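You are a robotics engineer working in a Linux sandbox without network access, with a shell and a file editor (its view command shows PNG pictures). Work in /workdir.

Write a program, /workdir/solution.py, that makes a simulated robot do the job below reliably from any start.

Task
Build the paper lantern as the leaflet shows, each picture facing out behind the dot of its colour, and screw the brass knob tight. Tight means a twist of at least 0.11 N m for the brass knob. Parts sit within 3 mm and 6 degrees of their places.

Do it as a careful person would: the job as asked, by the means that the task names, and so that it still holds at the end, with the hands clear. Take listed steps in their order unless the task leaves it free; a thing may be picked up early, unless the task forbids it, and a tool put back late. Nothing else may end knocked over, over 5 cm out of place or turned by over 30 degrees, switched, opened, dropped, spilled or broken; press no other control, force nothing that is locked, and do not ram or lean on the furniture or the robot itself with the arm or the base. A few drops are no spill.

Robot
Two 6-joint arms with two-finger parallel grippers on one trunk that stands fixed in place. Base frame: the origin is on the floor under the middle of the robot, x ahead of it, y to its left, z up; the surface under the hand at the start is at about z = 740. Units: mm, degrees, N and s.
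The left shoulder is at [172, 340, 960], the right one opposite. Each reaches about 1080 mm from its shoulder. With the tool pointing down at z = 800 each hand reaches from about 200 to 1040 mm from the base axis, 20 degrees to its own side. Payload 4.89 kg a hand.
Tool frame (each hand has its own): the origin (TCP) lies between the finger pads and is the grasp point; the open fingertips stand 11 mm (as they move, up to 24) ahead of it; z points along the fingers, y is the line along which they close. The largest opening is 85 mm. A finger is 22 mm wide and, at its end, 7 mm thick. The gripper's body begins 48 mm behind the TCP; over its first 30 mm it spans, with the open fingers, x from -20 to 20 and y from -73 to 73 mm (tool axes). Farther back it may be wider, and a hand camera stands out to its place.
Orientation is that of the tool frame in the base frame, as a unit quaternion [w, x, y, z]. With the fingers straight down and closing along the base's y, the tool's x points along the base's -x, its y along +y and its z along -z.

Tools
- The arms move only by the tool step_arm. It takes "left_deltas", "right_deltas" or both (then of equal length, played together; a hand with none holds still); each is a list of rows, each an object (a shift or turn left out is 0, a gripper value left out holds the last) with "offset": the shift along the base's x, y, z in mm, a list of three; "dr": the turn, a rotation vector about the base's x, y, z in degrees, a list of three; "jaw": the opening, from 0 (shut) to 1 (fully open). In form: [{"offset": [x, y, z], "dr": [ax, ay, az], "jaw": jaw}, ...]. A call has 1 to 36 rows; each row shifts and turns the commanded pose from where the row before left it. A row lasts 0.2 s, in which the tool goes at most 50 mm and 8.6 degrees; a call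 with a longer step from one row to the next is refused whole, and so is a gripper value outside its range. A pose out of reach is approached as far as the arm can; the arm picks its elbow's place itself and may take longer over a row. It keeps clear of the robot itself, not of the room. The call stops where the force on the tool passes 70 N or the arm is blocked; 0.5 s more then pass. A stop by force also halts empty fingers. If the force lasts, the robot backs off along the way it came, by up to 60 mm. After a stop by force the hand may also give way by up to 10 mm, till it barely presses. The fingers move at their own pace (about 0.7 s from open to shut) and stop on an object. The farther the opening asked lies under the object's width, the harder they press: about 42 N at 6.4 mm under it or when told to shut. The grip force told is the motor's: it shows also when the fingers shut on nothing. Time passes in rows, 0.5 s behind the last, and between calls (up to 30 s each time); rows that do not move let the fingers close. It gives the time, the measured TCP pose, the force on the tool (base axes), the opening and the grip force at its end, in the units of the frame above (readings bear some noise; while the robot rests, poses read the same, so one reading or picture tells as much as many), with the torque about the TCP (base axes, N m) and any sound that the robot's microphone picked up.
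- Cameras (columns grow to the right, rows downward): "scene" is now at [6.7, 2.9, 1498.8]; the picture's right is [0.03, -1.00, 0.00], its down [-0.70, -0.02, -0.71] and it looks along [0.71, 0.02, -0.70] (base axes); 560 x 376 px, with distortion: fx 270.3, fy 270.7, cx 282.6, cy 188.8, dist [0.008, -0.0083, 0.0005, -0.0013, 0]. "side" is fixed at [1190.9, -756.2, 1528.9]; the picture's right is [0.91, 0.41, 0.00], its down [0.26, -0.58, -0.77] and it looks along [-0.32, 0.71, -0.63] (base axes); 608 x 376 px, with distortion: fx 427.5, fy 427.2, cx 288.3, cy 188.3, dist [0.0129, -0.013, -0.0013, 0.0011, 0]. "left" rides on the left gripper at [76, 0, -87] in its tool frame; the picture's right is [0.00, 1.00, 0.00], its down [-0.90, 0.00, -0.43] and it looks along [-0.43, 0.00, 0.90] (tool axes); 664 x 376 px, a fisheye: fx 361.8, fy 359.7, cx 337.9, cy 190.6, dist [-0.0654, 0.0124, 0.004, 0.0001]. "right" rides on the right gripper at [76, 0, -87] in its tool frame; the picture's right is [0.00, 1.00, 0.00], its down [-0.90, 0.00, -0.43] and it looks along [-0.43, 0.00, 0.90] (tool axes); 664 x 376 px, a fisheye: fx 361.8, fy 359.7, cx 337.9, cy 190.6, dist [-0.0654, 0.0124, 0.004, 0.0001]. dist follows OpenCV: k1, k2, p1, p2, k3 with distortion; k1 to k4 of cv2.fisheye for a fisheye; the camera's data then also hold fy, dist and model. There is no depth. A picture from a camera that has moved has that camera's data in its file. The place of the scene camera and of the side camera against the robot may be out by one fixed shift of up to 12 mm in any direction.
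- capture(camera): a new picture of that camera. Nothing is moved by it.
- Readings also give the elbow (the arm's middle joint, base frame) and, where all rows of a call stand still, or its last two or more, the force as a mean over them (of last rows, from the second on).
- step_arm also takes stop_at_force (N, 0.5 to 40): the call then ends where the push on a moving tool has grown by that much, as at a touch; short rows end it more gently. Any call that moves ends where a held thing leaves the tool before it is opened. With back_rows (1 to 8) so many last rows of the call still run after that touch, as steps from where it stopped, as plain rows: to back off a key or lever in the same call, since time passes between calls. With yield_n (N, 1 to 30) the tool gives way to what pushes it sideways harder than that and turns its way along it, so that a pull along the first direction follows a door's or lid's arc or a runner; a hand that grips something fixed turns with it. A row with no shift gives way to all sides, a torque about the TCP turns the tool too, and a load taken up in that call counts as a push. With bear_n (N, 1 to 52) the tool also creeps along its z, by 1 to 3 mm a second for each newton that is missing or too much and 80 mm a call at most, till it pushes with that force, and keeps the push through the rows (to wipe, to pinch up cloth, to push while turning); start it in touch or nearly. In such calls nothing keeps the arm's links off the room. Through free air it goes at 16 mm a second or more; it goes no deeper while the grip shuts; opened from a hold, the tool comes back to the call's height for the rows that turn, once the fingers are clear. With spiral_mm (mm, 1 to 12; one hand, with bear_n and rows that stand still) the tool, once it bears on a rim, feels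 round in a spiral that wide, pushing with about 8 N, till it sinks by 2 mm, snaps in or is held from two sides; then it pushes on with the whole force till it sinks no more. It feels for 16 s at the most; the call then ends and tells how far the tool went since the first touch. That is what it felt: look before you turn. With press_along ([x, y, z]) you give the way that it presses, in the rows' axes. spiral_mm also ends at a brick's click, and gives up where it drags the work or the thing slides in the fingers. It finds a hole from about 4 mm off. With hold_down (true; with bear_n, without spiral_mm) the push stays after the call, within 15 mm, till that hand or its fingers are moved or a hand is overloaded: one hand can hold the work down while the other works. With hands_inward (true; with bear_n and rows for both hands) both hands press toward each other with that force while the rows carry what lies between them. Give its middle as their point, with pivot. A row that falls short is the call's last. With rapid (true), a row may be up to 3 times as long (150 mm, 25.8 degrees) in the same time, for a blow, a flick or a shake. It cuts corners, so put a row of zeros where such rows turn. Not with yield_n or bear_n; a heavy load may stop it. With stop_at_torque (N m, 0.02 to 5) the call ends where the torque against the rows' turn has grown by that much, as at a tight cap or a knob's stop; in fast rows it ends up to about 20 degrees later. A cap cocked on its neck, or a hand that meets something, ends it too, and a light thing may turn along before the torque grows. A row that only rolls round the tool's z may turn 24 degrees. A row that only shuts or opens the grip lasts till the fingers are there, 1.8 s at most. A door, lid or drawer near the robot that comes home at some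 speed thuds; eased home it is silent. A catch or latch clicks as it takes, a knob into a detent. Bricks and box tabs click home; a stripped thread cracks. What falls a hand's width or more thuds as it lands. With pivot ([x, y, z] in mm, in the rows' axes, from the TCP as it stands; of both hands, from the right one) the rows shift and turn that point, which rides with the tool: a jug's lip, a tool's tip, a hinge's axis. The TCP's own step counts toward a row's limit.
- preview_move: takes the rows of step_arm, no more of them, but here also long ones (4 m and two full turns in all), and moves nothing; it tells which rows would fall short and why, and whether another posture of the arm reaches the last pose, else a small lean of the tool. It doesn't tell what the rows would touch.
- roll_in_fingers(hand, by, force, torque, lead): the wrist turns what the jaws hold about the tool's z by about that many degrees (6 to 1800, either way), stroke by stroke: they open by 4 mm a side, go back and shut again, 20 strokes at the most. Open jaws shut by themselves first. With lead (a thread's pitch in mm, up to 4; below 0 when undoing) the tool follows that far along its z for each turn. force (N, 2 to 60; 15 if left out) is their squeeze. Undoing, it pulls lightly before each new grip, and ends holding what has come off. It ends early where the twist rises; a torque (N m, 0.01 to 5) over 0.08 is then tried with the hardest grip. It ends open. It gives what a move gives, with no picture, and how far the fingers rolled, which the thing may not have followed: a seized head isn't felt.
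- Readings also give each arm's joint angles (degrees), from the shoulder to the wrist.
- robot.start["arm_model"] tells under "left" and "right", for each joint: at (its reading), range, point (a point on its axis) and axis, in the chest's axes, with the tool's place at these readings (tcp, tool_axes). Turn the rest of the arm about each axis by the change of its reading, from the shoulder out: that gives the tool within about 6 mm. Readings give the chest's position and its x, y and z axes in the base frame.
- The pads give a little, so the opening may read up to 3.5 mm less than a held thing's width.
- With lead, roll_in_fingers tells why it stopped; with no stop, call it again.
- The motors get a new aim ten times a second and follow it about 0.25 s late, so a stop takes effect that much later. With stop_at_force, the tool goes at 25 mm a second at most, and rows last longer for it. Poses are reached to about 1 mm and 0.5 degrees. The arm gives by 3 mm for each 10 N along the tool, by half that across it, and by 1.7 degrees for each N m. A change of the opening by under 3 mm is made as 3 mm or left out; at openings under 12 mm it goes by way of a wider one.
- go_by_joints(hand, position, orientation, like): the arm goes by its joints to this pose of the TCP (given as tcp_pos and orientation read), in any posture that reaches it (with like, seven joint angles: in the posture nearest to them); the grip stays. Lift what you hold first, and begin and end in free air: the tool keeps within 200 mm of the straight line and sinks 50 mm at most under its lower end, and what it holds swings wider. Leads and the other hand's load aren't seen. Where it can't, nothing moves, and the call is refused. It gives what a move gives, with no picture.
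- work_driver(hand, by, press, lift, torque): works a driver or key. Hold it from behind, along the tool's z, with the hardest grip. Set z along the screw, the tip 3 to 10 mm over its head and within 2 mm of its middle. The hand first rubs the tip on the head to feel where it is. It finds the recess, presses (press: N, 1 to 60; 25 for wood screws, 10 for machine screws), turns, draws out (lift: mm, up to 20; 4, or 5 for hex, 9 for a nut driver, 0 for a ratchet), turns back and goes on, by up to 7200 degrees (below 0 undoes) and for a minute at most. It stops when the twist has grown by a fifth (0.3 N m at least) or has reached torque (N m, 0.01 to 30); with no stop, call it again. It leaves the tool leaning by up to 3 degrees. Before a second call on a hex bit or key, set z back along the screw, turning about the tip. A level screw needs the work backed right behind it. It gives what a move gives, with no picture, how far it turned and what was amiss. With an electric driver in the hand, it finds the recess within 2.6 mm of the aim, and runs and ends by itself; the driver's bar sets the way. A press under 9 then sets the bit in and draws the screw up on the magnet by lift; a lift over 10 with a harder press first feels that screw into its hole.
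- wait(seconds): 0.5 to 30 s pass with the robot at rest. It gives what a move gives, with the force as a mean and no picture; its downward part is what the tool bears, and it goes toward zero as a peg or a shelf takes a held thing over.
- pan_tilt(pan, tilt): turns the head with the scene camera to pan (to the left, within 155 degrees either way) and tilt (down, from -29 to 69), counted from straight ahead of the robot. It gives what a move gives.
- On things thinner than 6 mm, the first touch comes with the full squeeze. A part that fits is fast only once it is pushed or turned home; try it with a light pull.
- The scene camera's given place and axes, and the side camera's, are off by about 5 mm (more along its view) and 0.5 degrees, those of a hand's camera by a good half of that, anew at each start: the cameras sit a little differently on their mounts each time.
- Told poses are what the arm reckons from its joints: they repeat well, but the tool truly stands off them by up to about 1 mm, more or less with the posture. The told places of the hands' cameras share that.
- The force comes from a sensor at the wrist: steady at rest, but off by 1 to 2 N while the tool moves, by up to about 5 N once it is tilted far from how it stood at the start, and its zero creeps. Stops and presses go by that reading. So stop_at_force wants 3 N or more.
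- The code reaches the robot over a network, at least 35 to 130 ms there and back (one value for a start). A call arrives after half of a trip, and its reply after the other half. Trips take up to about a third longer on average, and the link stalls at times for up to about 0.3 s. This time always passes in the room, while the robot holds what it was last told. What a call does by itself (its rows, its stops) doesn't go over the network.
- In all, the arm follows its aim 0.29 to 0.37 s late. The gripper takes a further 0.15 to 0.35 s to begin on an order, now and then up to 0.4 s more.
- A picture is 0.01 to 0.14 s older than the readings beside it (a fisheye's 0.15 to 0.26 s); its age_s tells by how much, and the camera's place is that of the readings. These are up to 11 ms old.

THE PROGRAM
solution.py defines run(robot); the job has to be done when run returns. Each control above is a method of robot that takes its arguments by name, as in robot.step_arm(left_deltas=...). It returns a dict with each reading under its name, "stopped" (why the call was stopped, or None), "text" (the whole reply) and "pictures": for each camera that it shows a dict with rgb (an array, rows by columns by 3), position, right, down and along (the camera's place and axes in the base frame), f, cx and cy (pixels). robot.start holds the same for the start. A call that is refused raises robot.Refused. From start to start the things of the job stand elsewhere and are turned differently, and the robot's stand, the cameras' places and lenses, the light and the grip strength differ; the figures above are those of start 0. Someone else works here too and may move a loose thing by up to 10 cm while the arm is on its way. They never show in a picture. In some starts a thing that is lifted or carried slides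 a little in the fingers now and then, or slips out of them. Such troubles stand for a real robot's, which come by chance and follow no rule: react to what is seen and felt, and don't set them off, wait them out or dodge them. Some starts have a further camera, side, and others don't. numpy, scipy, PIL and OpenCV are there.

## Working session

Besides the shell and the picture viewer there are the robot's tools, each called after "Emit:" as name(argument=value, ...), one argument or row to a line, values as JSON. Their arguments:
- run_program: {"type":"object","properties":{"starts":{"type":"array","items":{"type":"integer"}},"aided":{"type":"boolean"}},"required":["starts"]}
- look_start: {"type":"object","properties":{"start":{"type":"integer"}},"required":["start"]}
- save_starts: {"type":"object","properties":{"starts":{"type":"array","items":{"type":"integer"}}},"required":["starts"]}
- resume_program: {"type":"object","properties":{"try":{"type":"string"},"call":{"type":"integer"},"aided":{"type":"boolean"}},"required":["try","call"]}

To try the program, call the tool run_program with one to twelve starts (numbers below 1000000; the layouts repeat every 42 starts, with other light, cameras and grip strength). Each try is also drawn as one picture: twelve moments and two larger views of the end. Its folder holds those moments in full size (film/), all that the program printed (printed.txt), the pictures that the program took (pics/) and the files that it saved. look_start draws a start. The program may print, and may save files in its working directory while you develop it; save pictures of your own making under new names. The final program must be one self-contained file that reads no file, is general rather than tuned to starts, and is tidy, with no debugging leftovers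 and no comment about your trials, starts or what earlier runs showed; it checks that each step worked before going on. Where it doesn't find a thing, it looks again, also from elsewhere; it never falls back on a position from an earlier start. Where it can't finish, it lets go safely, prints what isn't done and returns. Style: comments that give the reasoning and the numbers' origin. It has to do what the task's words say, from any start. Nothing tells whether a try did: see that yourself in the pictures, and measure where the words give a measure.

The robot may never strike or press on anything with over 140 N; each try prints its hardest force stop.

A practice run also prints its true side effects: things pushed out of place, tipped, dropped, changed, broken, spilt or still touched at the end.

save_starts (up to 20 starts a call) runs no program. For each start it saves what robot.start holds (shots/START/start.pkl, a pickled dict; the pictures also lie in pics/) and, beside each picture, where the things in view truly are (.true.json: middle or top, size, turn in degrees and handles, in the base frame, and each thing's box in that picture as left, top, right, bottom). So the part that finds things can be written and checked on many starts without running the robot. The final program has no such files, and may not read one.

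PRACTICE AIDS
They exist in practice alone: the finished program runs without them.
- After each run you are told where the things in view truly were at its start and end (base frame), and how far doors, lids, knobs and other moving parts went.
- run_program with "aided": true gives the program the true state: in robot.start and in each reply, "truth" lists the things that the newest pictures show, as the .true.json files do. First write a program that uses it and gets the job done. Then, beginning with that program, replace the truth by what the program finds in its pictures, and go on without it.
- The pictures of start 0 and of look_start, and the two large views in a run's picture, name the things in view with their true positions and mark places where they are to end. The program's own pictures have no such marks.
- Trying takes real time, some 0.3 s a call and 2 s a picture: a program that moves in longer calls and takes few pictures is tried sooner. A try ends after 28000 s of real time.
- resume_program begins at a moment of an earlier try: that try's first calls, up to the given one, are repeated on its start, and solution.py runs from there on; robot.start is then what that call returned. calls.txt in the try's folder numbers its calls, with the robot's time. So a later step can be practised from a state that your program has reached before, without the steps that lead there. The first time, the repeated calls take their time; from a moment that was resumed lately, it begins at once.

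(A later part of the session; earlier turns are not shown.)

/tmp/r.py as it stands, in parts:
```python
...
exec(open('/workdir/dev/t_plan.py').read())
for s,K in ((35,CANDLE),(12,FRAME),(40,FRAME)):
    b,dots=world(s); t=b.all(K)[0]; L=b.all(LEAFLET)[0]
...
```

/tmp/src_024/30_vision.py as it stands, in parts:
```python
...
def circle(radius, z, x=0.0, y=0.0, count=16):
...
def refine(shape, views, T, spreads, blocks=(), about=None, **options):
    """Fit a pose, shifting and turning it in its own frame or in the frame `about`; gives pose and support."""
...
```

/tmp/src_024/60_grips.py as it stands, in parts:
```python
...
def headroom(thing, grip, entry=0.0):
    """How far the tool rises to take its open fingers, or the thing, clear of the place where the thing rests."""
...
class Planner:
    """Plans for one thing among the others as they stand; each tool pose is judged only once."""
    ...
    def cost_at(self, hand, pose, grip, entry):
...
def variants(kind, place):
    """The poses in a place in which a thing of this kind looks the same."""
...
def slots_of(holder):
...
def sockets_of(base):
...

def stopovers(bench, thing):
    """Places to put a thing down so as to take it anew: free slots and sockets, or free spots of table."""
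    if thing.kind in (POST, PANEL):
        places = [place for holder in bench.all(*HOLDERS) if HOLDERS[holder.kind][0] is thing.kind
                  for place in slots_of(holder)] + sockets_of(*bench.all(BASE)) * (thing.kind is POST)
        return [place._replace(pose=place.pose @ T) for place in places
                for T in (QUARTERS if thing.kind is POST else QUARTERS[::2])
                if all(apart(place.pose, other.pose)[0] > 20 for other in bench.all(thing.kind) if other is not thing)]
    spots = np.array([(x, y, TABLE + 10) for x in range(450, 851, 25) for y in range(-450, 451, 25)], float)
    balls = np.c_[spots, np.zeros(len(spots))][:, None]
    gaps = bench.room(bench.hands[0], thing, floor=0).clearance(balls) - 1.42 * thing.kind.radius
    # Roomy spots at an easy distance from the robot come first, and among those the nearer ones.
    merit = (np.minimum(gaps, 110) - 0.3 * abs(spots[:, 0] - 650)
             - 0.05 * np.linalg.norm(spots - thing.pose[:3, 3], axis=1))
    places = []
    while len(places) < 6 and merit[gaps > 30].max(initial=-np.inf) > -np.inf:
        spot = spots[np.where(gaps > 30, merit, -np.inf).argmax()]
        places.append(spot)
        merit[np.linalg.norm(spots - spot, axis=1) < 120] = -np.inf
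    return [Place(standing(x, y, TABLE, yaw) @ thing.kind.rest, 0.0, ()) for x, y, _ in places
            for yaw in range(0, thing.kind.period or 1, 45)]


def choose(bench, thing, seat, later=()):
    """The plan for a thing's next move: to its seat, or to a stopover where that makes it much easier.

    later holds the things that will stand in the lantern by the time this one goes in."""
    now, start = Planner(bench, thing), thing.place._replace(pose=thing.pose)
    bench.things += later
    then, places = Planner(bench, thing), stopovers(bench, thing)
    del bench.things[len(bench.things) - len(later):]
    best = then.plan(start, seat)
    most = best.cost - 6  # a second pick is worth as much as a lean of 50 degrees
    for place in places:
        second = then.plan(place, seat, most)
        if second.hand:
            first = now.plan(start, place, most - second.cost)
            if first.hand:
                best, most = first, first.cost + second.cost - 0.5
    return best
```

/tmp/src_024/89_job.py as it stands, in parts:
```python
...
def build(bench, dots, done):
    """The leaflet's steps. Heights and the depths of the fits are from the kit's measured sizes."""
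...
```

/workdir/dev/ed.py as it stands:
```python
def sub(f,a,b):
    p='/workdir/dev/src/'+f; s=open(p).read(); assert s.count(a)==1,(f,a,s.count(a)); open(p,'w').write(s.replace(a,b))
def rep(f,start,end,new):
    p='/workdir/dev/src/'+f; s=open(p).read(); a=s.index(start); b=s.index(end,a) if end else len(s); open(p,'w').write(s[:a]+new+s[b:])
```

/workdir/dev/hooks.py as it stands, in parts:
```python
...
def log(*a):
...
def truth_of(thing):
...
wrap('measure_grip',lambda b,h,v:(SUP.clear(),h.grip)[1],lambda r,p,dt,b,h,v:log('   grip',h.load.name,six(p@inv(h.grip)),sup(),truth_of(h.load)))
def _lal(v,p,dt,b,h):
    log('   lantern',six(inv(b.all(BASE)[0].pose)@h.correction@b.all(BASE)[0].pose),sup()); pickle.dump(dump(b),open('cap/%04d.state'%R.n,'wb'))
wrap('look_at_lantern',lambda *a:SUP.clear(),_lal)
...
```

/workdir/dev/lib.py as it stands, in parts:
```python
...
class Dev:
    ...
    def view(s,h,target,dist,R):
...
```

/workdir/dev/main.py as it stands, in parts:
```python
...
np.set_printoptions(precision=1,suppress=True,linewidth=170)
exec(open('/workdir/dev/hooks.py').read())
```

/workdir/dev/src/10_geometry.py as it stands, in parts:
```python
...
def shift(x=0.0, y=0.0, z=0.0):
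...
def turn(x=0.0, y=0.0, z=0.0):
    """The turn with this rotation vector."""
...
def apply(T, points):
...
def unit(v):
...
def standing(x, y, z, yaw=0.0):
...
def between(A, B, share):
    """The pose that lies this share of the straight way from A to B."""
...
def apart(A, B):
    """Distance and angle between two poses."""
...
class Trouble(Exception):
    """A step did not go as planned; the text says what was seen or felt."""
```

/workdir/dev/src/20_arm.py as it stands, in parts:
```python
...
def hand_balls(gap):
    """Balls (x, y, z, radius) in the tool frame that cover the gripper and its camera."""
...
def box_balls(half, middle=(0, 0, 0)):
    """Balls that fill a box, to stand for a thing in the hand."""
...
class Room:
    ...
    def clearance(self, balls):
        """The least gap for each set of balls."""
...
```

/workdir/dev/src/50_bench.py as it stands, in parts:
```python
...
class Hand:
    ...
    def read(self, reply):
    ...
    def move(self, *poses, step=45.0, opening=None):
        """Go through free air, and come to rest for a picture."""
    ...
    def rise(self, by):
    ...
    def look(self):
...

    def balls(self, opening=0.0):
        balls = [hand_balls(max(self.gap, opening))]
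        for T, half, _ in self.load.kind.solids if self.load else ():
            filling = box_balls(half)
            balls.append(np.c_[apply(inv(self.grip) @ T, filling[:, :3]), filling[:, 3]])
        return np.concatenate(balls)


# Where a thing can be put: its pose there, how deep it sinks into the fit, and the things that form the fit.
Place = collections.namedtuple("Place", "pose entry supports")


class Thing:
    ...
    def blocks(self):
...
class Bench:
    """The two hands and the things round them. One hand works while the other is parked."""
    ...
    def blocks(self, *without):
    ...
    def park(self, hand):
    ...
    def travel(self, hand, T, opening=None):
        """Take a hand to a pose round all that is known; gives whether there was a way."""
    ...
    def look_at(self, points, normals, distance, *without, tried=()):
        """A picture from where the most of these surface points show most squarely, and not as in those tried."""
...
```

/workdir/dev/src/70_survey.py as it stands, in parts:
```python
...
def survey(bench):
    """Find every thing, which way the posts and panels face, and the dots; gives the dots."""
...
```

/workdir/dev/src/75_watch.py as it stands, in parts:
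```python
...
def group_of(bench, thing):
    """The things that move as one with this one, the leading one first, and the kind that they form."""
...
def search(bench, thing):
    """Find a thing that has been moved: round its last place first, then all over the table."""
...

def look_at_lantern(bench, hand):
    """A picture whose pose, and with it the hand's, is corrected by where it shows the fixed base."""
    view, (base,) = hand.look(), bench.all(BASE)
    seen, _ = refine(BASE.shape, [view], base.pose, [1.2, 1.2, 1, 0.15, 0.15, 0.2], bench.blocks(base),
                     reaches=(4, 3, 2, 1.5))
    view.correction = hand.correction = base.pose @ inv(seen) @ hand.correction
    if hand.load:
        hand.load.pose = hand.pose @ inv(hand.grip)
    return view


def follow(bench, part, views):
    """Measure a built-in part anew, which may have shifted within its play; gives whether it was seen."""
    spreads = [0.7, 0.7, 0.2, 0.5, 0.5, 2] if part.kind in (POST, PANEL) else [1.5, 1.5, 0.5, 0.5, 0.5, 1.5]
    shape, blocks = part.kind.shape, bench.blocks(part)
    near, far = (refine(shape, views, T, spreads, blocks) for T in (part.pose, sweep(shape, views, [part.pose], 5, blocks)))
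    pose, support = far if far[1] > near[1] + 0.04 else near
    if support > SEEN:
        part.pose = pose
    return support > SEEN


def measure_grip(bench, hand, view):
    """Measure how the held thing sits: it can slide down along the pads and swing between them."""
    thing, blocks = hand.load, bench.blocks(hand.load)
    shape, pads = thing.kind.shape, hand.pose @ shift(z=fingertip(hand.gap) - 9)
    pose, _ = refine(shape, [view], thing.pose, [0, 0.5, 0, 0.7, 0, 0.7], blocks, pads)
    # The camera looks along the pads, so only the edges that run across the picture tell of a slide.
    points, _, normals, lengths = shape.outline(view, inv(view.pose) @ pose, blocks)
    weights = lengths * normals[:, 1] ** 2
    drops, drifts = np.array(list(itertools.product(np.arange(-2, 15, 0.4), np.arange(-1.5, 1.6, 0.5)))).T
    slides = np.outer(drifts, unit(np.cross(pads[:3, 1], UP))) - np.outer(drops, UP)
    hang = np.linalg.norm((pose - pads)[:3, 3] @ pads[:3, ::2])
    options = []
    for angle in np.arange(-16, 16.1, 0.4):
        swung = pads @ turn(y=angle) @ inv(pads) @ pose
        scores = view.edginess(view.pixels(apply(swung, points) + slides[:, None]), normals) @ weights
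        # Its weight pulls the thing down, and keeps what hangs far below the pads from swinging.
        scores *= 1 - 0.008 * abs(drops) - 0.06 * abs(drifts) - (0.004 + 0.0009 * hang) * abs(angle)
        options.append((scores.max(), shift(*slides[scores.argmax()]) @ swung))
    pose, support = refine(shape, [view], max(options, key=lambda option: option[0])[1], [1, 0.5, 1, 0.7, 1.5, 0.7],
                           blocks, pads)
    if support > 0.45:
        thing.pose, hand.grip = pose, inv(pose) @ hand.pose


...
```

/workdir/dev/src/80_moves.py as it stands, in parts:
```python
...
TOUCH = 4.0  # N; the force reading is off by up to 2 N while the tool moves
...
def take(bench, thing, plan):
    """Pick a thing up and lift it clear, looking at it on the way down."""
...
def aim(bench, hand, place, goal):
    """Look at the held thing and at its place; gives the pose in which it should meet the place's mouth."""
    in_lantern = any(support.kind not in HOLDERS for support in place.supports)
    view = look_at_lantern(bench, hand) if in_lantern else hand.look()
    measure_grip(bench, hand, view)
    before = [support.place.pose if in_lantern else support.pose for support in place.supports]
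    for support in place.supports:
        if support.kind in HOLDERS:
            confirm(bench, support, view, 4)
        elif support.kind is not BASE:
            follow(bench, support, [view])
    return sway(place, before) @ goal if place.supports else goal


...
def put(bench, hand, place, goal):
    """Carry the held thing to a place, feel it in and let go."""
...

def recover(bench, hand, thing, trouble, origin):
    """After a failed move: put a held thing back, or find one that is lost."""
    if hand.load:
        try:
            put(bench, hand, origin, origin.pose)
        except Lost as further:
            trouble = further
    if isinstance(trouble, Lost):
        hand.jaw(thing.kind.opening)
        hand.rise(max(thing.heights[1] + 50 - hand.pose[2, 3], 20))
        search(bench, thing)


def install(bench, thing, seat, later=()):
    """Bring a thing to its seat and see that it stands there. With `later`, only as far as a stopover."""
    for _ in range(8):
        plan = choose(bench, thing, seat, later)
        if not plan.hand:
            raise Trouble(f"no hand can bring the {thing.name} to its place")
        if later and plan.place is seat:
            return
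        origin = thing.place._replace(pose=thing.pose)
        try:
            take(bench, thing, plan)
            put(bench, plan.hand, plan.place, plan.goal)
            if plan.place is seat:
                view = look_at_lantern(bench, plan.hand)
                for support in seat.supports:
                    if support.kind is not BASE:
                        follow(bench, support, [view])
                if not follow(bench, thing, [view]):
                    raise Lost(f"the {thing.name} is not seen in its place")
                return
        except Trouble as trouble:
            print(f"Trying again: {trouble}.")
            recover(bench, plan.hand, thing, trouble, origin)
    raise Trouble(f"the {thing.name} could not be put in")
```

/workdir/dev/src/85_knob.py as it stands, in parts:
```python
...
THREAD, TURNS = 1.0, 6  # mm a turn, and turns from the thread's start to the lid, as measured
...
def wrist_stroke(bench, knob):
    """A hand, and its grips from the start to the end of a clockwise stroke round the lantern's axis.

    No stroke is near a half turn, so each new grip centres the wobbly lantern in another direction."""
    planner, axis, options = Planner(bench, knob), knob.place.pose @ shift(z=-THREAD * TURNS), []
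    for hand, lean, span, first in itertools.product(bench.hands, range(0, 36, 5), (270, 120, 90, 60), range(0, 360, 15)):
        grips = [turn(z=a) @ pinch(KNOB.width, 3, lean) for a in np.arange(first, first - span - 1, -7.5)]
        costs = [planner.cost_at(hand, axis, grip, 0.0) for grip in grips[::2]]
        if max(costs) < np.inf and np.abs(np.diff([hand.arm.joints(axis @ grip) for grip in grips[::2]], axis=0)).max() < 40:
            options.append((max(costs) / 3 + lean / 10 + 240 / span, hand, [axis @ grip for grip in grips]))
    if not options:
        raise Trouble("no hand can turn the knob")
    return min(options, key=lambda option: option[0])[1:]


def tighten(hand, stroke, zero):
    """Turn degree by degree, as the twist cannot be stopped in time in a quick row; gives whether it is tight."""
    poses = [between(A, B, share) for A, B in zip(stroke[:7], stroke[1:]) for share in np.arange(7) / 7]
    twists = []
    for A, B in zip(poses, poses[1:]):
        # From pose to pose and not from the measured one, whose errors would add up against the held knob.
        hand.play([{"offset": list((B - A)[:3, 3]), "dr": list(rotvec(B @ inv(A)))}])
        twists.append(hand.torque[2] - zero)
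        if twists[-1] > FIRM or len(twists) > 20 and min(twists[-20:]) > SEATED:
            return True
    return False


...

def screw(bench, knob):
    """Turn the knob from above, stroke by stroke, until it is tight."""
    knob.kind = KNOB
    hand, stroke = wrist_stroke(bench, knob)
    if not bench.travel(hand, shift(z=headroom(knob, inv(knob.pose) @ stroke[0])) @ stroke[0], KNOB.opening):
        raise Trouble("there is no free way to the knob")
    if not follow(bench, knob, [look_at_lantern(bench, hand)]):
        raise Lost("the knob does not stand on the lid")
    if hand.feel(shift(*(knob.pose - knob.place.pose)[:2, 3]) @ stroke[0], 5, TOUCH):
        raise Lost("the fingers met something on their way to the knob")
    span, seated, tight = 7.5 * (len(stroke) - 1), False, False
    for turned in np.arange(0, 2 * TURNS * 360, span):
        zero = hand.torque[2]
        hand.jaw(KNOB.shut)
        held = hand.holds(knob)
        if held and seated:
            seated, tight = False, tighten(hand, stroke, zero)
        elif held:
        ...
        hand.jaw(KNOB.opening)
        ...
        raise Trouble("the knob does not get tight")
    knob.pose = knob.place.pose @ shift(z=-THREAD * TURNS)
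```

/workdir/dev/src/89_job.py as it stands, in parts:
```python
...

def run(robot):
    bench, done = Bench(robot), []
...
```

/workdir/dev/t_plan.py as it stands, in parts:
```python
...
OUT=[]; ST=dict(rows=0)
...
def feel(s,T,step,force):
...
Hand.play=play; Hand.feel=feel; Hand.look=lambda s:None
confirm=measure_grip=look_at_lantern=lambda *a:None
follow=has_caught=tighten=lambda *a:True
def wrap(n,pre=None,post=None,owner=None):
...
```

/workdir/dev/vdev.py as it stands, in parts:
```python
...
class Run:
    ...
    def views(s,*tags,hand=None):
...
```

```bash
cd /workdir/dev; sed -i 's/((35,CANDLE),(12,FRAME),(40,FRAME))/((35,CANDLE),(12,FRAME),(40,FRAME),(37,LID))/' /tmp/r.py; OMP_NUM_THREADS=1 python /tmp/r.py; cat vdev.py | head -40; ls ../runs | tail -20
```

```text
layout 35 thing [1044.  -96.] -14 base [900. -50.] leaflet [ 559. -102.] 93
   [('base', 900, -50), ('post h', 936, 416), ('panel ', 714, -383), ('panel ', 874, -465), ('candle', 1044, -96), ('chimne', 650, 390), ('frame', 946, -257), ('lid', 815, 221), ('knob', 852, 115), ('leafle', 559, -102)]
    right -12.3 ball 11 fingers 19.9 lean 45 head 26 [  7.  78.  38. 159.  77. -13.]
    right -13.1 ball 11 fingers 20.2 lean 40 head 26 [  8.  78.  34. 151.  78. -14.]
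    right -16.0 ball 11 fingers 19.6 lean 50 head 26 [  7.  78.  41. 167.  76. -12.]
    right -18.9 ball 11 fingers 19.9 lean 45 head 26 [  8.  79.  35. 158.  77. -13.]
layout 12 thing [1052. -129.] 165 base [850. -50.] leaflet [ 510. -121.] 87
   [('base', 850, -50), ('post h', 860, 360), ('panel ', 681, -366), ('panel ', 934, -441), ('candle', 669, 198), ('chimne', 1014, 144), ('frame', 1052, -129), ('lid', 539, 273), ('knob', 644, -30), ('leafle', 510, -121)]
    right -18.4 ball 11 fingers 5.8 lean -40 head 165 [  11.   75.   42.  154.  106. -159.]
    right -18.4 ball 11 fingers 5.8 lean 40 head -15 [ 11.  75.  42. 154. 106.  21.]
    right -19.7 ball 11 fingers 5.8 lean -35 head 165 [  11.   75.   38.  146.  104. -159.]
    right -19.7 ball 11 fingers 5.8 lean 35 head -15 [ 11.  75.  38. 146. 104.  21.]
layout 40 thing [1065. -238.] 4 base [ 900. -100.] leaflet [531. -86.] 91
   [('base', 900, -100), ('post h', 911, 328), ('panel ', 721, -383), ('panel ', 861, -518), ('candle', 740, 109), ('chimne', 840, 123), ('frame', 1065, -238), ('lid', 649, 219), ('knob', 742, -92), ('leafle', 531, -86)]
    right -2.6 ball 26 fingers 5.8 lean 40 head 4 [ -1.  73.  48. 160.  87.  -4.]
    right -3.4 ball 11 fingers 5.8 lean 35 head 4 [ -1.  73.  44. 152.  87.  -4.]
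    right -6.8 ball 26 fingers 5.7 lean 45 head 4 [ -1.  73.  51. 169.  86.  -4.]
    right -11.1 ball 11 fingers 5.8 lean 30 head 4 [ -1.  74.  39. 143.  88.  -4.]
layout 37 thing [965.  86.] -160 base [800.  50.] leaflet [454. 153.] 86
   [('base', 800, 50), ('post h', 833, 507), ('panel ', 549, -200), ('panel ', 683, -355), ('candle', 710, 310), ('chimne', 955, 239), ('frame', 702, -118), ('lid', 965, 86), ('knob', 810, 150), ('leafle', 454, 153)]
    left -1.8 ball 10 fingers 18.1 lean -35 head -160 [  18.   72.   43.  144.  111. -148.]
    left -1.8 ball 10 fingers 18.1 lean 35 head 20 [ 18.  72.  43. 144. 111.  32.]
    left -2.2 ball 10 fingers 18.1 lean -40 head -160 [  18.   72.   46.  151.  114. -149.]
    left -2.2 ball 10 fingers 18.1 lean 40 head 20 [ 18.  72.  46. 151. 114.  31.]
    right 1.7 ball 11 fingers 18.1 lean 40 head 20 [ 22.  80.  30. 150.  91.   2.]
    right 0.3 ball 45 fingers 17.9 lean 45 head 20 [ 22.  80.  34. 159.  92.   2.]
    right -1.7 ball 11 fingers 18.1 lean 35 head 20 [ 22.  82.  23. 140.  91.   2.]
    right -10.4 ball 45 fingers 17.8 lean 50 head 20 [ 22.  80.  37. 167.  92.   1.]
import sys,glob,pickle,time,os
sys.path.insert(0,'/workdir/dev')
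for _f in sorted(glob.glob('/workdir/dev/src/[1-8]*.py')): exec(compile(open(_f).read(),_f,'exec'))
from mont import montage
np.set_printoptions(precision=2,suppress=True,linewidth=170)
class FakeHand:
    def __init__(s,name): s.name=name; s.camera_error=np.eye(4); s.correction=np.eye(4); s.arm_error=np.eye(4)
def mkview(d,hands):
    h=hands[d['camera']]; r=d['reading']; q=r[h.name+'_orientation']
    h.told=h.pose=shift(*r[h.name+'_tcp_pos']); h.pose[:3,:3]=Rotation.from_quat([*q[1:],q[0]]).as_matrix(); h.gap=r[h.name+'_finger_gap']
    v=View(d['pic'],h); v.truth=d['truth']; return v
class Run:
    def __init__(s,pat):
        s.dir=glob.glob('/workdir/runs/*'+pat)[0]; s.name=os.path.basename(s.dir); s.hands={n:FakeHand(n) for n in('left','right')}
        if os.path.exists(s.dir+'/info.pkl'):
            s.info=pickle.load(open(s.dir+'/info.pkl','rb')); s.things=s.info['things']
        if os.path.exists(s.dir+'/cal.pkl'):
            for n,e in pickle.load(open(s.dir+'/cal.pkl','rb')).items(): s.hands[n].camera_error=e
    def view(s,n):
        v=mkview(pickle.load(open('%s/cap/%04d.pkl'%(s.dir,n),'rb')),s.hands); v.n=n; return v
    def views(s,*tags,hand=None):
        out=[]
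        for n,t in s.info['tags'].items():
            if any(t.startswith(k) or (k.startswith('*') and k[1:] in t and not t.startswith('side')) for k in tags):
                v=s.view(n); v.tag=t
                if hand in (None,v.hand.name): out.append(v)
        return out
    def true(s,name): return [t for t in s.things if t['name'].endswith(name)]
def true_pose(t):
    if 'knob' in t['name'] and t['tilt']>45: return standing(*t['centre'][:2],751.2,t['yaw']+36)@turn(y=103)@turn(z=180)@shift(z=-16.5)
    return standing(*t['centre'][:2],t['foot_top_z'][0],t['yaw'])
def draw(view,items,zoom=3,pad=25,blocks=()):
    pts=[]
    for shape,T in items:
        _,px,nr,ln=shape.outline(view,inv(view.pose)@T,blocks); pts.append((px,nr,ln))
    allp=np.concatenate([p[0] for p in pts]+[np.zeros((0,2))])
    if not len(allp): allp=np.array([[0,0],view.size])
    lo=np.maximum(allp.min(0)-pad,0).astype(int); hi=np.minimum(allp.max(0)+pad,view.size).astype(int)
    im=cv2.resize(view.rgb[lo[1]:hi[1],lo[0]:hi[0],::-1].astype(np.uint8),None,fx=zoom,fy=zoom,interpolation=cv2.INTER_CUBIC)
    for px,nr,ln in pts:
023_start37
023_start54
023_start77
023_start82
024_start254
024_start299
024_start349
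024_start397
024_start446
024_start491
024_start535
024_start585
025_start1008
025_start1009
025_start1011
025_start1012
025_start1014
025_start1015
025_start1016
025_start1017
```

```bash
cd /workdir/dev; cat > /tmp/e.py <<'EOF'
from ed import *
sub('80_moves.py','''def recover(bench''','''def rake_strokes(bench, thing, tool):
    """The free strokes (first and last pose of the tool) that draw a thing 55 mm along with the tool's lower corner."""
    (_, (half_width, half_thickness, _), _), *_ = tool.kind.solids
    # The corner goes into the frame's opening, behind the lid's boss, and behind any other thing.
    behind, height = {FRAME: (-20, 3), LID: (27, 15)}.get(thing.kind, (thing.kind.radius + 8, 3))
    room = bench.room(bench.hands[0], thing, tool, floor=0)
    for azimuth, tilt, flip in itertools.product(range(120, 241, 15), (-25, -12, 12, 25), (90, -90)):
        way = turn(z=azimuth)[:3, 0]
        corner = thing.pose[:3, 3] - (behind + half_thickness) * way
        first = standing(*corner[:2], TABLE + height, azimuth + flip) @ turn(y=tilt) @ shift(-np.sign(tilt) * half_width)
        swept = [shift(*by * way) for by in (15, 35, 55)]
        if min(room.clearance(np.array([filling(kind, T @ pose) for T in swept])).min()
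               for kind, pose in ((tool.kind, first), (thing.kind, thing.pose))) > 10:
            yield first, shift(*65 * way) @ first, swept[-1] @ thing.pose


def rake(bench, thing):
    """Draw a thing nearer that lies just out of reach, with a post or panel that is then put back in its holder."""
    best, picker = (np.inf,), Planner(bench, thing)
    for tool in bench.things:
        if len(group_of(bench, tool)[0]) > 1 and len(group_of(bench, thing)[0]) == 1:
            planner, origin = Planner(bench, tool), tool.place._replace(pose=tool.pose)
            for first, last, drawn in rake_strokes(bench, thing, tool):
                cost = min(picker.cost_at(hand, drawn, grip.pose, 0.0) + grip.cost
                           for hand in bench.hands for grip in picker.grips)
                plan = planner.plan(origin, Place(first, 1.0, ()), best[0] - cost)
                if plan.hand and planner.cost_at(plan.hand, last, plan.grip, 1.0) < np.inf:
                    best = plan.cost + cost, tool, origin, plan, last, drawn
    if best[0] == np.inf:
        raise Trouble(f"no hand can bring the {thing.name} to its place")
    _, tool, origin, plan, last, drawn = best
    hand = plan.hand
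    try:
        take(bench, tool, plan)
        above = shift(z=headroom(Thing(tool.kind, plan.goal), hand.grip))
        if bench.travel(hand, above @ plan.goal @ hand.grip):
            measure_grip(bench, hand, hand.look())
            if not hand.feel(plan.goal @ hand.grip, 3, TOUCH):
                hand.feel(last @ hand.grip, 3, 1.5 * TOUCH)
                thing.pose = drawn
                hand.move(between(hand.pose, plan.goal @ hand.grip, 0.1))
            hand.move(above @ hand.pose, step=12)
        put(bench, hand, origin, origin.pose)
    except Trouble as trouble:
        recover(bench, hand, tool, trouble, origin)
    search(bench, thing)


def recover(bench''')
sub('80_moves.py','''        if not plan.hand:
            raise Trouble(f"no hand can bring the {thing.name} to its place")
        if later''','''        if not plan.hand:
            rake(bench, thing)
            continue
        if later''')
rep('50_bench.py','    def balls(self, opening=0.0):','# Where a thing can be put','''    def balls(self, opening=0.0):
        load = [filling(self.load.kind, inv(self.grip))] if self.load else []
        return np.concatenate([hand_balls(max(self.gap, opening)), *load])


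def filling(kind, pose):
    """Balls that fill a thing of this kind at this pose."""
    return np.concatenate([np.c_[apply(pose @ T, balls[:, :3]), balls[:, 3]]
                           for T, half, _ in kind.solids for balls in [box_balls(half)]])


''')
EOF
python /tmp/e.py
python - <<'EOF'
s=open('/workdir/dev/t_plan.py').read()
s=s.replace("confirm=measure_grip=look_at_lantern=lambda *a:None","confirm=measure_grip=look_at_lantern=lambda *a:None\nsearch=lambda b,t:OUT.append('[raked %s]'%np.round(t.pose[:2,3]))")
open('/workdir/dev/t_plan.py','w').write(s)
EOF
(OMP_NUM_THREADS=1 python t_plan.py 12 35 > /tmp/a.txt 2>&1 &  OMP_NUM_THREADS=1 python t_plan.py 40 37 > /tmp/b.txt 2>&1; wait); cat /tmp/a.txt /tmp/b.txt
```

```text
12 850,-50 !!no hand can bring the frame to its place gap 99 rows 0 5s
35 900,-50 !!no hand can bring the candle to its place gap 99 rows 0 6s
40 900,-100 !!no hand can bring the frame to its place gap 99 rows 0 6s
37 800,50 !!no hand can bring the lid to its place gap 99 rows 0 2sTraceback (most recent call last):
  File "/tmp/e.py", line 1, in <module>
    from ed import *
ModuleNotFoundError: No module named 'ed'
```

```bash
cd /workdir/dev; PYTHONPATH=. python /tmp/e.py
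(OMP_NUM_THREADS=1 python t_plan.py 12 35 > /tmp/a.txt 2>&1 &  OMP_NUM_THREADS=1 python t_plan.py 40 37 > /tmp/b.txt 2>&1; wait); cat /tmp/a.txt /tmp/b.txt
```

```text
/workdir/dev/src/80_moves.py:142: RuntimeWarning: invalid value encountered in scalar subtract
  plan = planner.plan(origin, Place(first, 1.0, ()), best[0] - cost)
12 850,-50 pu:r20 [raked [1013.  -90.]] fr:r30* ca:l5 ch:l25 po:l25 po:l15 po:l10 po:l10 gr:r10 pu:r15 re:r15 ye:r30 fr:r0 li:l10 kn:r-68 screw:r0/270 gap 20 rows 3744 32s
Traceback (most recent call last):
  File "/workdir/dev/t_plan.py", line 75, in <module>
    try: build(b,dots,[]); [b.park(h) for h in b.hands]
         ~~~~~^^^^^^^^^^^
  File "/workdir/dev/src/89_job.py", line 28, in build
    step(thing, Place(base.pose @ shift(z=BASE_TOP), 8.0, (base,)))
    ~~~~^^^^^^^^^^^^^^^^^^^^^^^^^^^^^^^^^^^^^^^^^^^^^^^^^^^^^^^^^^^
  File "/workdir/dev/src/89_job.py", line 18, in step
    install(bench, thing, seat)
    ~~~~~~~^^^^^^^^^^^^^^^^^^^^
  File "/workdir/dev/src/80_moves.py", line 183, in install
    rake(bench, thing)
    ~~~~^^^^^^^^^^^^^^
  File "/workdir/dev/src/80_moves.py", line 150, in rake
    take(bench, tool, plan)
    ~~~~^^^^^^^^^^^^^^^^^^^
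  File "/workdir/dev/t_plan.py", line 62, in g
    if pre: pre(*a,**k)
            ~~~^^^^^^^^
  File "/workdir/dev/t_plan.py", line 67, in <lambda>
    wrap('take',lambda b,t,p:(ST.update(w=t.kind.width,goal=None),OUT.append('%s:%s%d%s'%(t.name[:2],p.hand.name[0],round(np.degrees(np.arcsin(-p.grip[2,0]))),'' if p.place.entry and p.place.pose[2,3]>TABLE+7.5 or t.kind is POST and p.place.supports[0].kind is BASE else '*'))))
                                                                                                                                                                                                                                         ~~~~~~~~~~~~~~~~^^^
IndexError: tuple index out of range
40 900,-100 pu:r45 [raked [1038. -286.]] kn:l-77* ca:r5 ch:r15 po:l15 po:r15 po:l35 po:l15 po:l25 gr:r15 pu:r15 re:r15 ye:r15* ye:r50 fr:r25 li:r5 kn:l-68 screw:r10/120 gap 16 rows 4644 32s
37 800,50 ye:r20 [raked [926. 125.]] ca:l0 ch:l15 po:l10 po:l10 po:l10 po:l10 gr:r15 pu:r15 re:l10 ye:l20 fr:r5 li:l25 kn:l-68 screw:l0/270 gap 22 rows 3595 15s
```

```bash
cd /workdir/dev; cat > /tmp/e.py <<'EOF'
from ed import *
sub('80_moves.py','''thing.pose))) > 10:''','''thing.pose))) > 20:''')
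sub('80_moves.py','''                plan = planner.plan(origin, Place(first, 1.0, ()), best[0] - cost)
''','''                plan = planner.plan(origin, Place(first, 1.0, ()), best[0] - cost) if cost < best[0] else NO_PLAN
''')
# look again from elsewhere
rep('75_watch.py','def look_at_lantern','def follow','''def by_the_base(bench, view):
    """Correct a fresh picture's pose, and with it the hand's, by where it shows the fixed base."""
    hand, (base,) = view.hand, bench.all(BASE)
    seen, _ = refine(BASE.shape, [view], base.pose, [1.2, 1.2, 1, 0.15, 0.15, 0.2], bench.blocks(base),
                     reaches=(4, 3, 2, 1.5))
    view.correction = hand.correction = base.pose @ inv(seen) @ hand.correction
    if hand.load:
        hand.load.pose = hand.pose @ inv(hand.grip)
    return view


''')
sub('75_watch.py','''def measure_grip''','''def stands(bench, part, views):
    """Whether a part is seen in its place in the lantern: in these pictures, or else in up to three from elsewhere."""
    pieces = part.kind.shape.pieces[::7]
    points, normals = apply(part.pose, pieces[:, 0]), unit(pieces[:, 2:].sum(1)) @ part.pose[:3, :3].T
    for _ in range(3):
        if views and follow(bench, part, views[-1:]):
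            return True
        views.append(by_the_base(bench, bench.look_at(points, normals, 240, tried=views)))
    return follow(bench, part, views[-1:])


def measure_grip''')
sub('80_moves.py','''    view = look_at_lantern(bench, hand) if in_lantern else hand.look()''','''    view = by_the_base(bench, hand.look()) if in_lantern else hand.look()''')
sub('80_moves.py','''                view = look_at_lantern(bench, plan.hand)''','''                view = by_the_base(bench, plan.hand.look())''')
sub('80_moves.py','''                if not follow(bench, thing, [view]):''','''                if not stands(bench, thing, [view]):''')
sub('85_knob.py','''[look_at_lantern(bench, hand)]''','''[by_the_base(bench, hand.look())]''')
EOF
PYTHONPATH=. python /tmp/e.py
python - <<'EOF'
s=open('/workdir/dev/t_plan.py').read()
s=s.replace("look_at_lantern","by_the_base").replace("t.kind is POST and p.place.supports[0]","t.kind is POST and p.place.supports and p.place.supports[0]")
open('/workdir/dev/t_plan.py','w').write(s)
s=open('/workdir/dev/hooks.py').read()
s=s.replace("def _lal(v,p,dt,b,h):\n","def _lal(v,p,dt,b,_):\n    h=v.hand\n").replace("look_at_lantern","by_the_base")
s+="\nwrap('rake',lambda b,t:log('== RAKE',t.name,t.pose[:3,3]),lambda r,p,dt,b,t:log('   raked',t.pose[:3,3],truth_of(t)))\nwrap('search',lambda b,t:log('== SEARCH',t.name,t.pose[:3,3]),lambda r,p,dt,b,t:log('   found',t.pose[:3,3],truth_of(t)))\n"
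open('/workdir/dev/hooks.py','w').write(s)
EOF
(OMP_NUM_THREADS=1 python t_plan.py 12 35 > /tmp/a.txt 2>&1 &  OMP_NUM_THREADS=1 python t_plan.py 40 37 > /tmp/b.txt 2>&1; wait); cat /tmp/a.txt /tmp/b.txt; cat devtools.py
```

```text
12 850,-50 pu:r20 [raked [1013.  -90.]] fr:r30* ca:l5 ch:l25 po:l25 po:l15 po:l10 po:l10 gr:r10 pu:r15 re:r15 ye:r30 fr:r0 li:l10 kn:r-68 screw:r0/270 gap 20 rows 3744 34s
35 900,-50 po:l30* [raked [1016. -144.]] ca:r30 ch:l15 po:l15 po:r15 po:l25 po:l10 po:l20 gr:r15 pu:r15 re:r20 ye:r15* ye:r50 fr:r5 li:l20 kn:l-68 screw:r20/120 gap 7 rows 4327 24s
40 900,-100 pu:r45 [raked [1038. -286.]] kn:l-77* ca:r5 ch:r15 po:l15 po:r15 po:l35 po:l15 po:l25 gr:r15 pu:r15 re:r15 ye:r15* ye:r50 fr:r25 li:r5 kn:l-68 screw:r10/120 gap 16 rows 4644 31s
37 800,50 ye:r15 [raked [938. 134.]] ca:l0 ch:l15 po:l10 po:l10 po:l10 po:l10 gr:r15 pu:r15 re:l10 ye:l20 fr:r5 li:l25 kn:l-68 screw:l0/270 gap 22 rows 3586 14s
"""Development-only wrapper: logs calls and keeps pictures with the readings beside them."""
import pickle, time, numpy as np, json, os
class Logged:
    def __init__(s,robot,verbose=True):
        s._r=robot; s.start=robot.start; s.Refused=robot.Refused; s.n=0; s.last=robot.start; s.truth={}; s.verbose=verbose; s.t0=time.time()
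        os.makedirs('cap',exist_ok=True); s._truth(robot.start)
        s.log=open('log.txt','w')
    def _truth(s,r):
        s.seen=r.get('truth') or []
    def __getattr__(s,name):
        f=getattr(s._r,name)
        def call(**kw):
            r=f(**kw); s.n+=1; s._truth(r)
            if name=='capture':
                pickle.dump(dict(pic=r['pictures'][kw['camera']],camera=kw['camera'],reading={k:v for k,v in s.last.items() if k not in('pictures','text','arm_model')},truth=r.get('truth')),open('cap/%04d.pkl'%s.n,'wb'))
                line='#%d capture %s'%(s.n,kw['camera'])
            else:
                s.last=r
                h='left' if ('left_deltas' in kw or kw.get('hand')=='left') else 'right'
                opts={k:(v if not k.endswith('deltas') else '%d rows'%len(v)) for k,v in kw.items()}
                extra=[f'{k}:{v}' for k,v in r.items() if not k.startswith(('left','right','chest','head','text','clock','pictures','truth','stopped','stops so far'))]
                line='#%d t=%.0f %s %s -> %s F%s T%s gap %s/%s %s %s'%(s.n,r['clock'],name if name!='step_arm' else '',' '.join(f'{k}={v}' for k,v in opts.items()),r[h+'_tcp_pos'],r[h+'_ft_force'],r[h+'_wrist_torque'],r[h+'_finger_gap'],r[h+'_grip_force'],(r['stopped'] or '').replace('the force on the tool changed by as much as was asked','TOUCH').split('; the commanded')[0],' '.join(extra))
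            if s.verbose: print(line)
            else: s.log.write(line+'\n'); s.log.flush()
            return r
        return call
```

```bash
cd /workdir/dev; cat > /tmp/e.py <<'EOF'
from ed import *
rep('60_grips.py','def stopovers','def choose','''def free_spots(bench, thing):
    """Places on the table with room round them, well apart from each other."""
    spots = np.array([(x, y, TABLE + 10) for x in range(450, 851, 25) for y in range(-450, 451, 25)], float)
    balls = np.c_[spots, np.zeros(len(spots))][:, None]
    gaps = bench.room(bench.hands[0], thing, floor=0).clearance(balls) - 1.42 * thing.kind.radius
    # Roomy spots at an easy distance from the robot come first, and among those the nearer ones.
    merit = (np.minimum(gaps, 110) - 0.3 * abs(spots[:, 0] - 650)
             - 0.05 * np.linalg.norm(spots - thing.pose[:3, 3], axis=1))
    merit[gaps <= 30], chosen = -np.inf, []
    while len(chosen) < 6 and merit.max() > -np.inf:
        chosen.append(spots[merit.argmax()])
        merit[np.linalg.norm(spots - chosen[-1], axis=1) < 120] = -np.inf
    return [Place(standing(x, y, TABLE, yaw) @ thing.kind.rest, 0.0, ()) for x, y, _ in chosen
            for yaw in range(0, thing.kind.period or 1, 45)]


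def stopovers(bench, thing):
    """Places to put a thing down so as to take it anew: free slots and sockets, or free spots of table."""
    if thing.kind not in (POST, PANEL):
        return free_spots(bench, thing)
    places = [place for holder in bench.all(*HOLDERS) if HOLDERS[holder.kind][0] is thing.kind
              for place in slots_of(holder)] + sockets_of(*bench.all(BASE)) * (thing.kind is POST)
    return [place._replace(pose=place.pose @ T) for place in places
            for T in (QUARTERS if thing.kind is POST else QUARTERS[::2])
            if all(apart(place.pose, other.pose)[0] > 20 for other in bench.all(thing.kind) if other is not thing)]


''')
sub('80_moves.py','''def rake_strokes''','''def set_down(bench, hand):
    """Put what a hand still holds on a free spot of the table."""
    planner = Planner(bench, hand.load)
    options = [(planner.cost_at(hand, goal, hand.grip, 0.0), place, goal)
               for place in free_spots(bench, hand.load) for goal in variants(hand.load.kind, place)]
    cost, place, goal = min(options, key=lambda option: option[0], default=(np.inf, None, None))
    if cost == np.inf:
        raise Trouble(f"there is no free spot for the {hand.load.name}")
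    put(bench, hand, place, goal)


def rake_strokes''')
sub('85_knob.py','''    knob.kind = KNOB
    hand, stroke''','''    hand, stroke''')
sub('85_knob.py','''    planner, axis, options = Planner(bench, knob), knob.place''','''    planner, axis, options = Planner(bench, knob), knob.place''')
rep('85_knob.py','def screw(bench, knob):','    span, seated','''def reach_knob(bench, hand, knob, grip):
    """Bring the open fingers down round the knob; gives whether it was seen there and nothing was in their way."""
    if not bench.travel(hand, shift(z=headroom(knob, inv(knob.pose) @ grip)) @ grip, KNOB.opening):
        raise Trouble("there is no free way to the knob")
    return (follow(bench, knob, [by_the_base(bench, hand.look())])
            and not hand.feel(shift(*(knob.pose - knob.place.pose)[:2, 3]) @ grip, 5, TOUCH))


def screw(bench, knob):
    """Turn the knob from above, stroke by stroke, until it is tight."""
    seat, knob.kind = knob.place, KNOB
    hand, stroke = wrist_stroke(bench, knob)
    for attempt in itertools.count():
        if reach_knob(bench, hand, knob, stroke[0]):
            break
        hand.rise(30)
        if attempt == 2:
            raise Trouble("the fingers do not get round the knob")
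        if not stands(bench, knob, []):
            search(bench, knob)
            install(bench, knob, seat)
            knob.kind = KNOB
''')
rep('89_job.py','def run(robot):',None,'''def inspect(bench, done):
    """Look at the finished lantern from three sides; raises Trouble if a part is not seen to sit in its place."""
    axis, views = bench.all(BASE)[0].pose, []
    points = apply(axis, [point for z in (20, 100, 170) for point in circle(60, z)])
    for _ in range(3):
        views.append(by_the_base(bench, bench.look_at(points, unit(points - apply(axis, (0, 0, 50))), 280, tried=views)))
    for part in done:
        # The panels hide candle and chimney, and with the ring they hold them in place.
        if part.kind not in (CANDLE, CHIMNEY):
            seen = follow(bench, part, views) or stands(bench, part, [])
            distance, angle = apart(part.pose, part.place.pose)
            if not seen or distance > 3 or angle > 6:
                raise Trouble(f"the {part.name} " + (f"is {distance:.1f} mm and {angle:.0f} degrees out of place"
                                                     if seen else "is not seen in its place"))


def run(robot):
    bench, done = Bench(robot), []
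    try:
        build(bench, survey(bench), done)
        print("The lantern is built and its knob is tight.")
        inspect(bench, done)
    except (Trouble, robot.Refused) as trouble:
        left = [thing.name for thing in bench.things if hasattr(thing.kind, "grips") and thing not in done]
        print(f"Not finished: {trouble}. Not put in: {', '.join(left) or 'nothing'}.")
    for hand in sorted(bench.hands, key=lambda hand: hand.load is None):
        try:
            if hand.load:
                set_down(bench, hand)
            bench.park(hand)
        except (Trouble, robot.Refused) as trouble:
            print(f"The {hand.name} arm stays where it is: {trouble}.")
''')
sub('85_knob.py','''    knob.pose = knob.place.pose @ shift(z=-THREAD * TURNS)
''','''    knob.pose = seat.pose @ shift(z=-THREAD * TURNS)
    knob.place = seat._replace(pose=knob.pose)
''')
sub('85_knob.py','''    knob.pose = seat.pose @ shift(z=-THREAD * TURNS)''','''    knob.pose = knob.place.pose @ shift(z=-THREAD * TURNS)''')
EOF
PYTHONPATH=. python /tmp/e.py; OMP_NUM_THREADS=1 python t_plan.py 3; cat ../solution.py
```

```text
3 750,-100 kn:l-77* ca:l0 ch:l5 po:r10 po:l10 po:l10 po:l10 gr:r15 pu:r15 re:r15 ye:r15 fr:r5 li:r0 kn:l-68 screw:l0/270 gap 22 rows 3401 13s
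exec(open('/workdir/dev/main.py').read())
```

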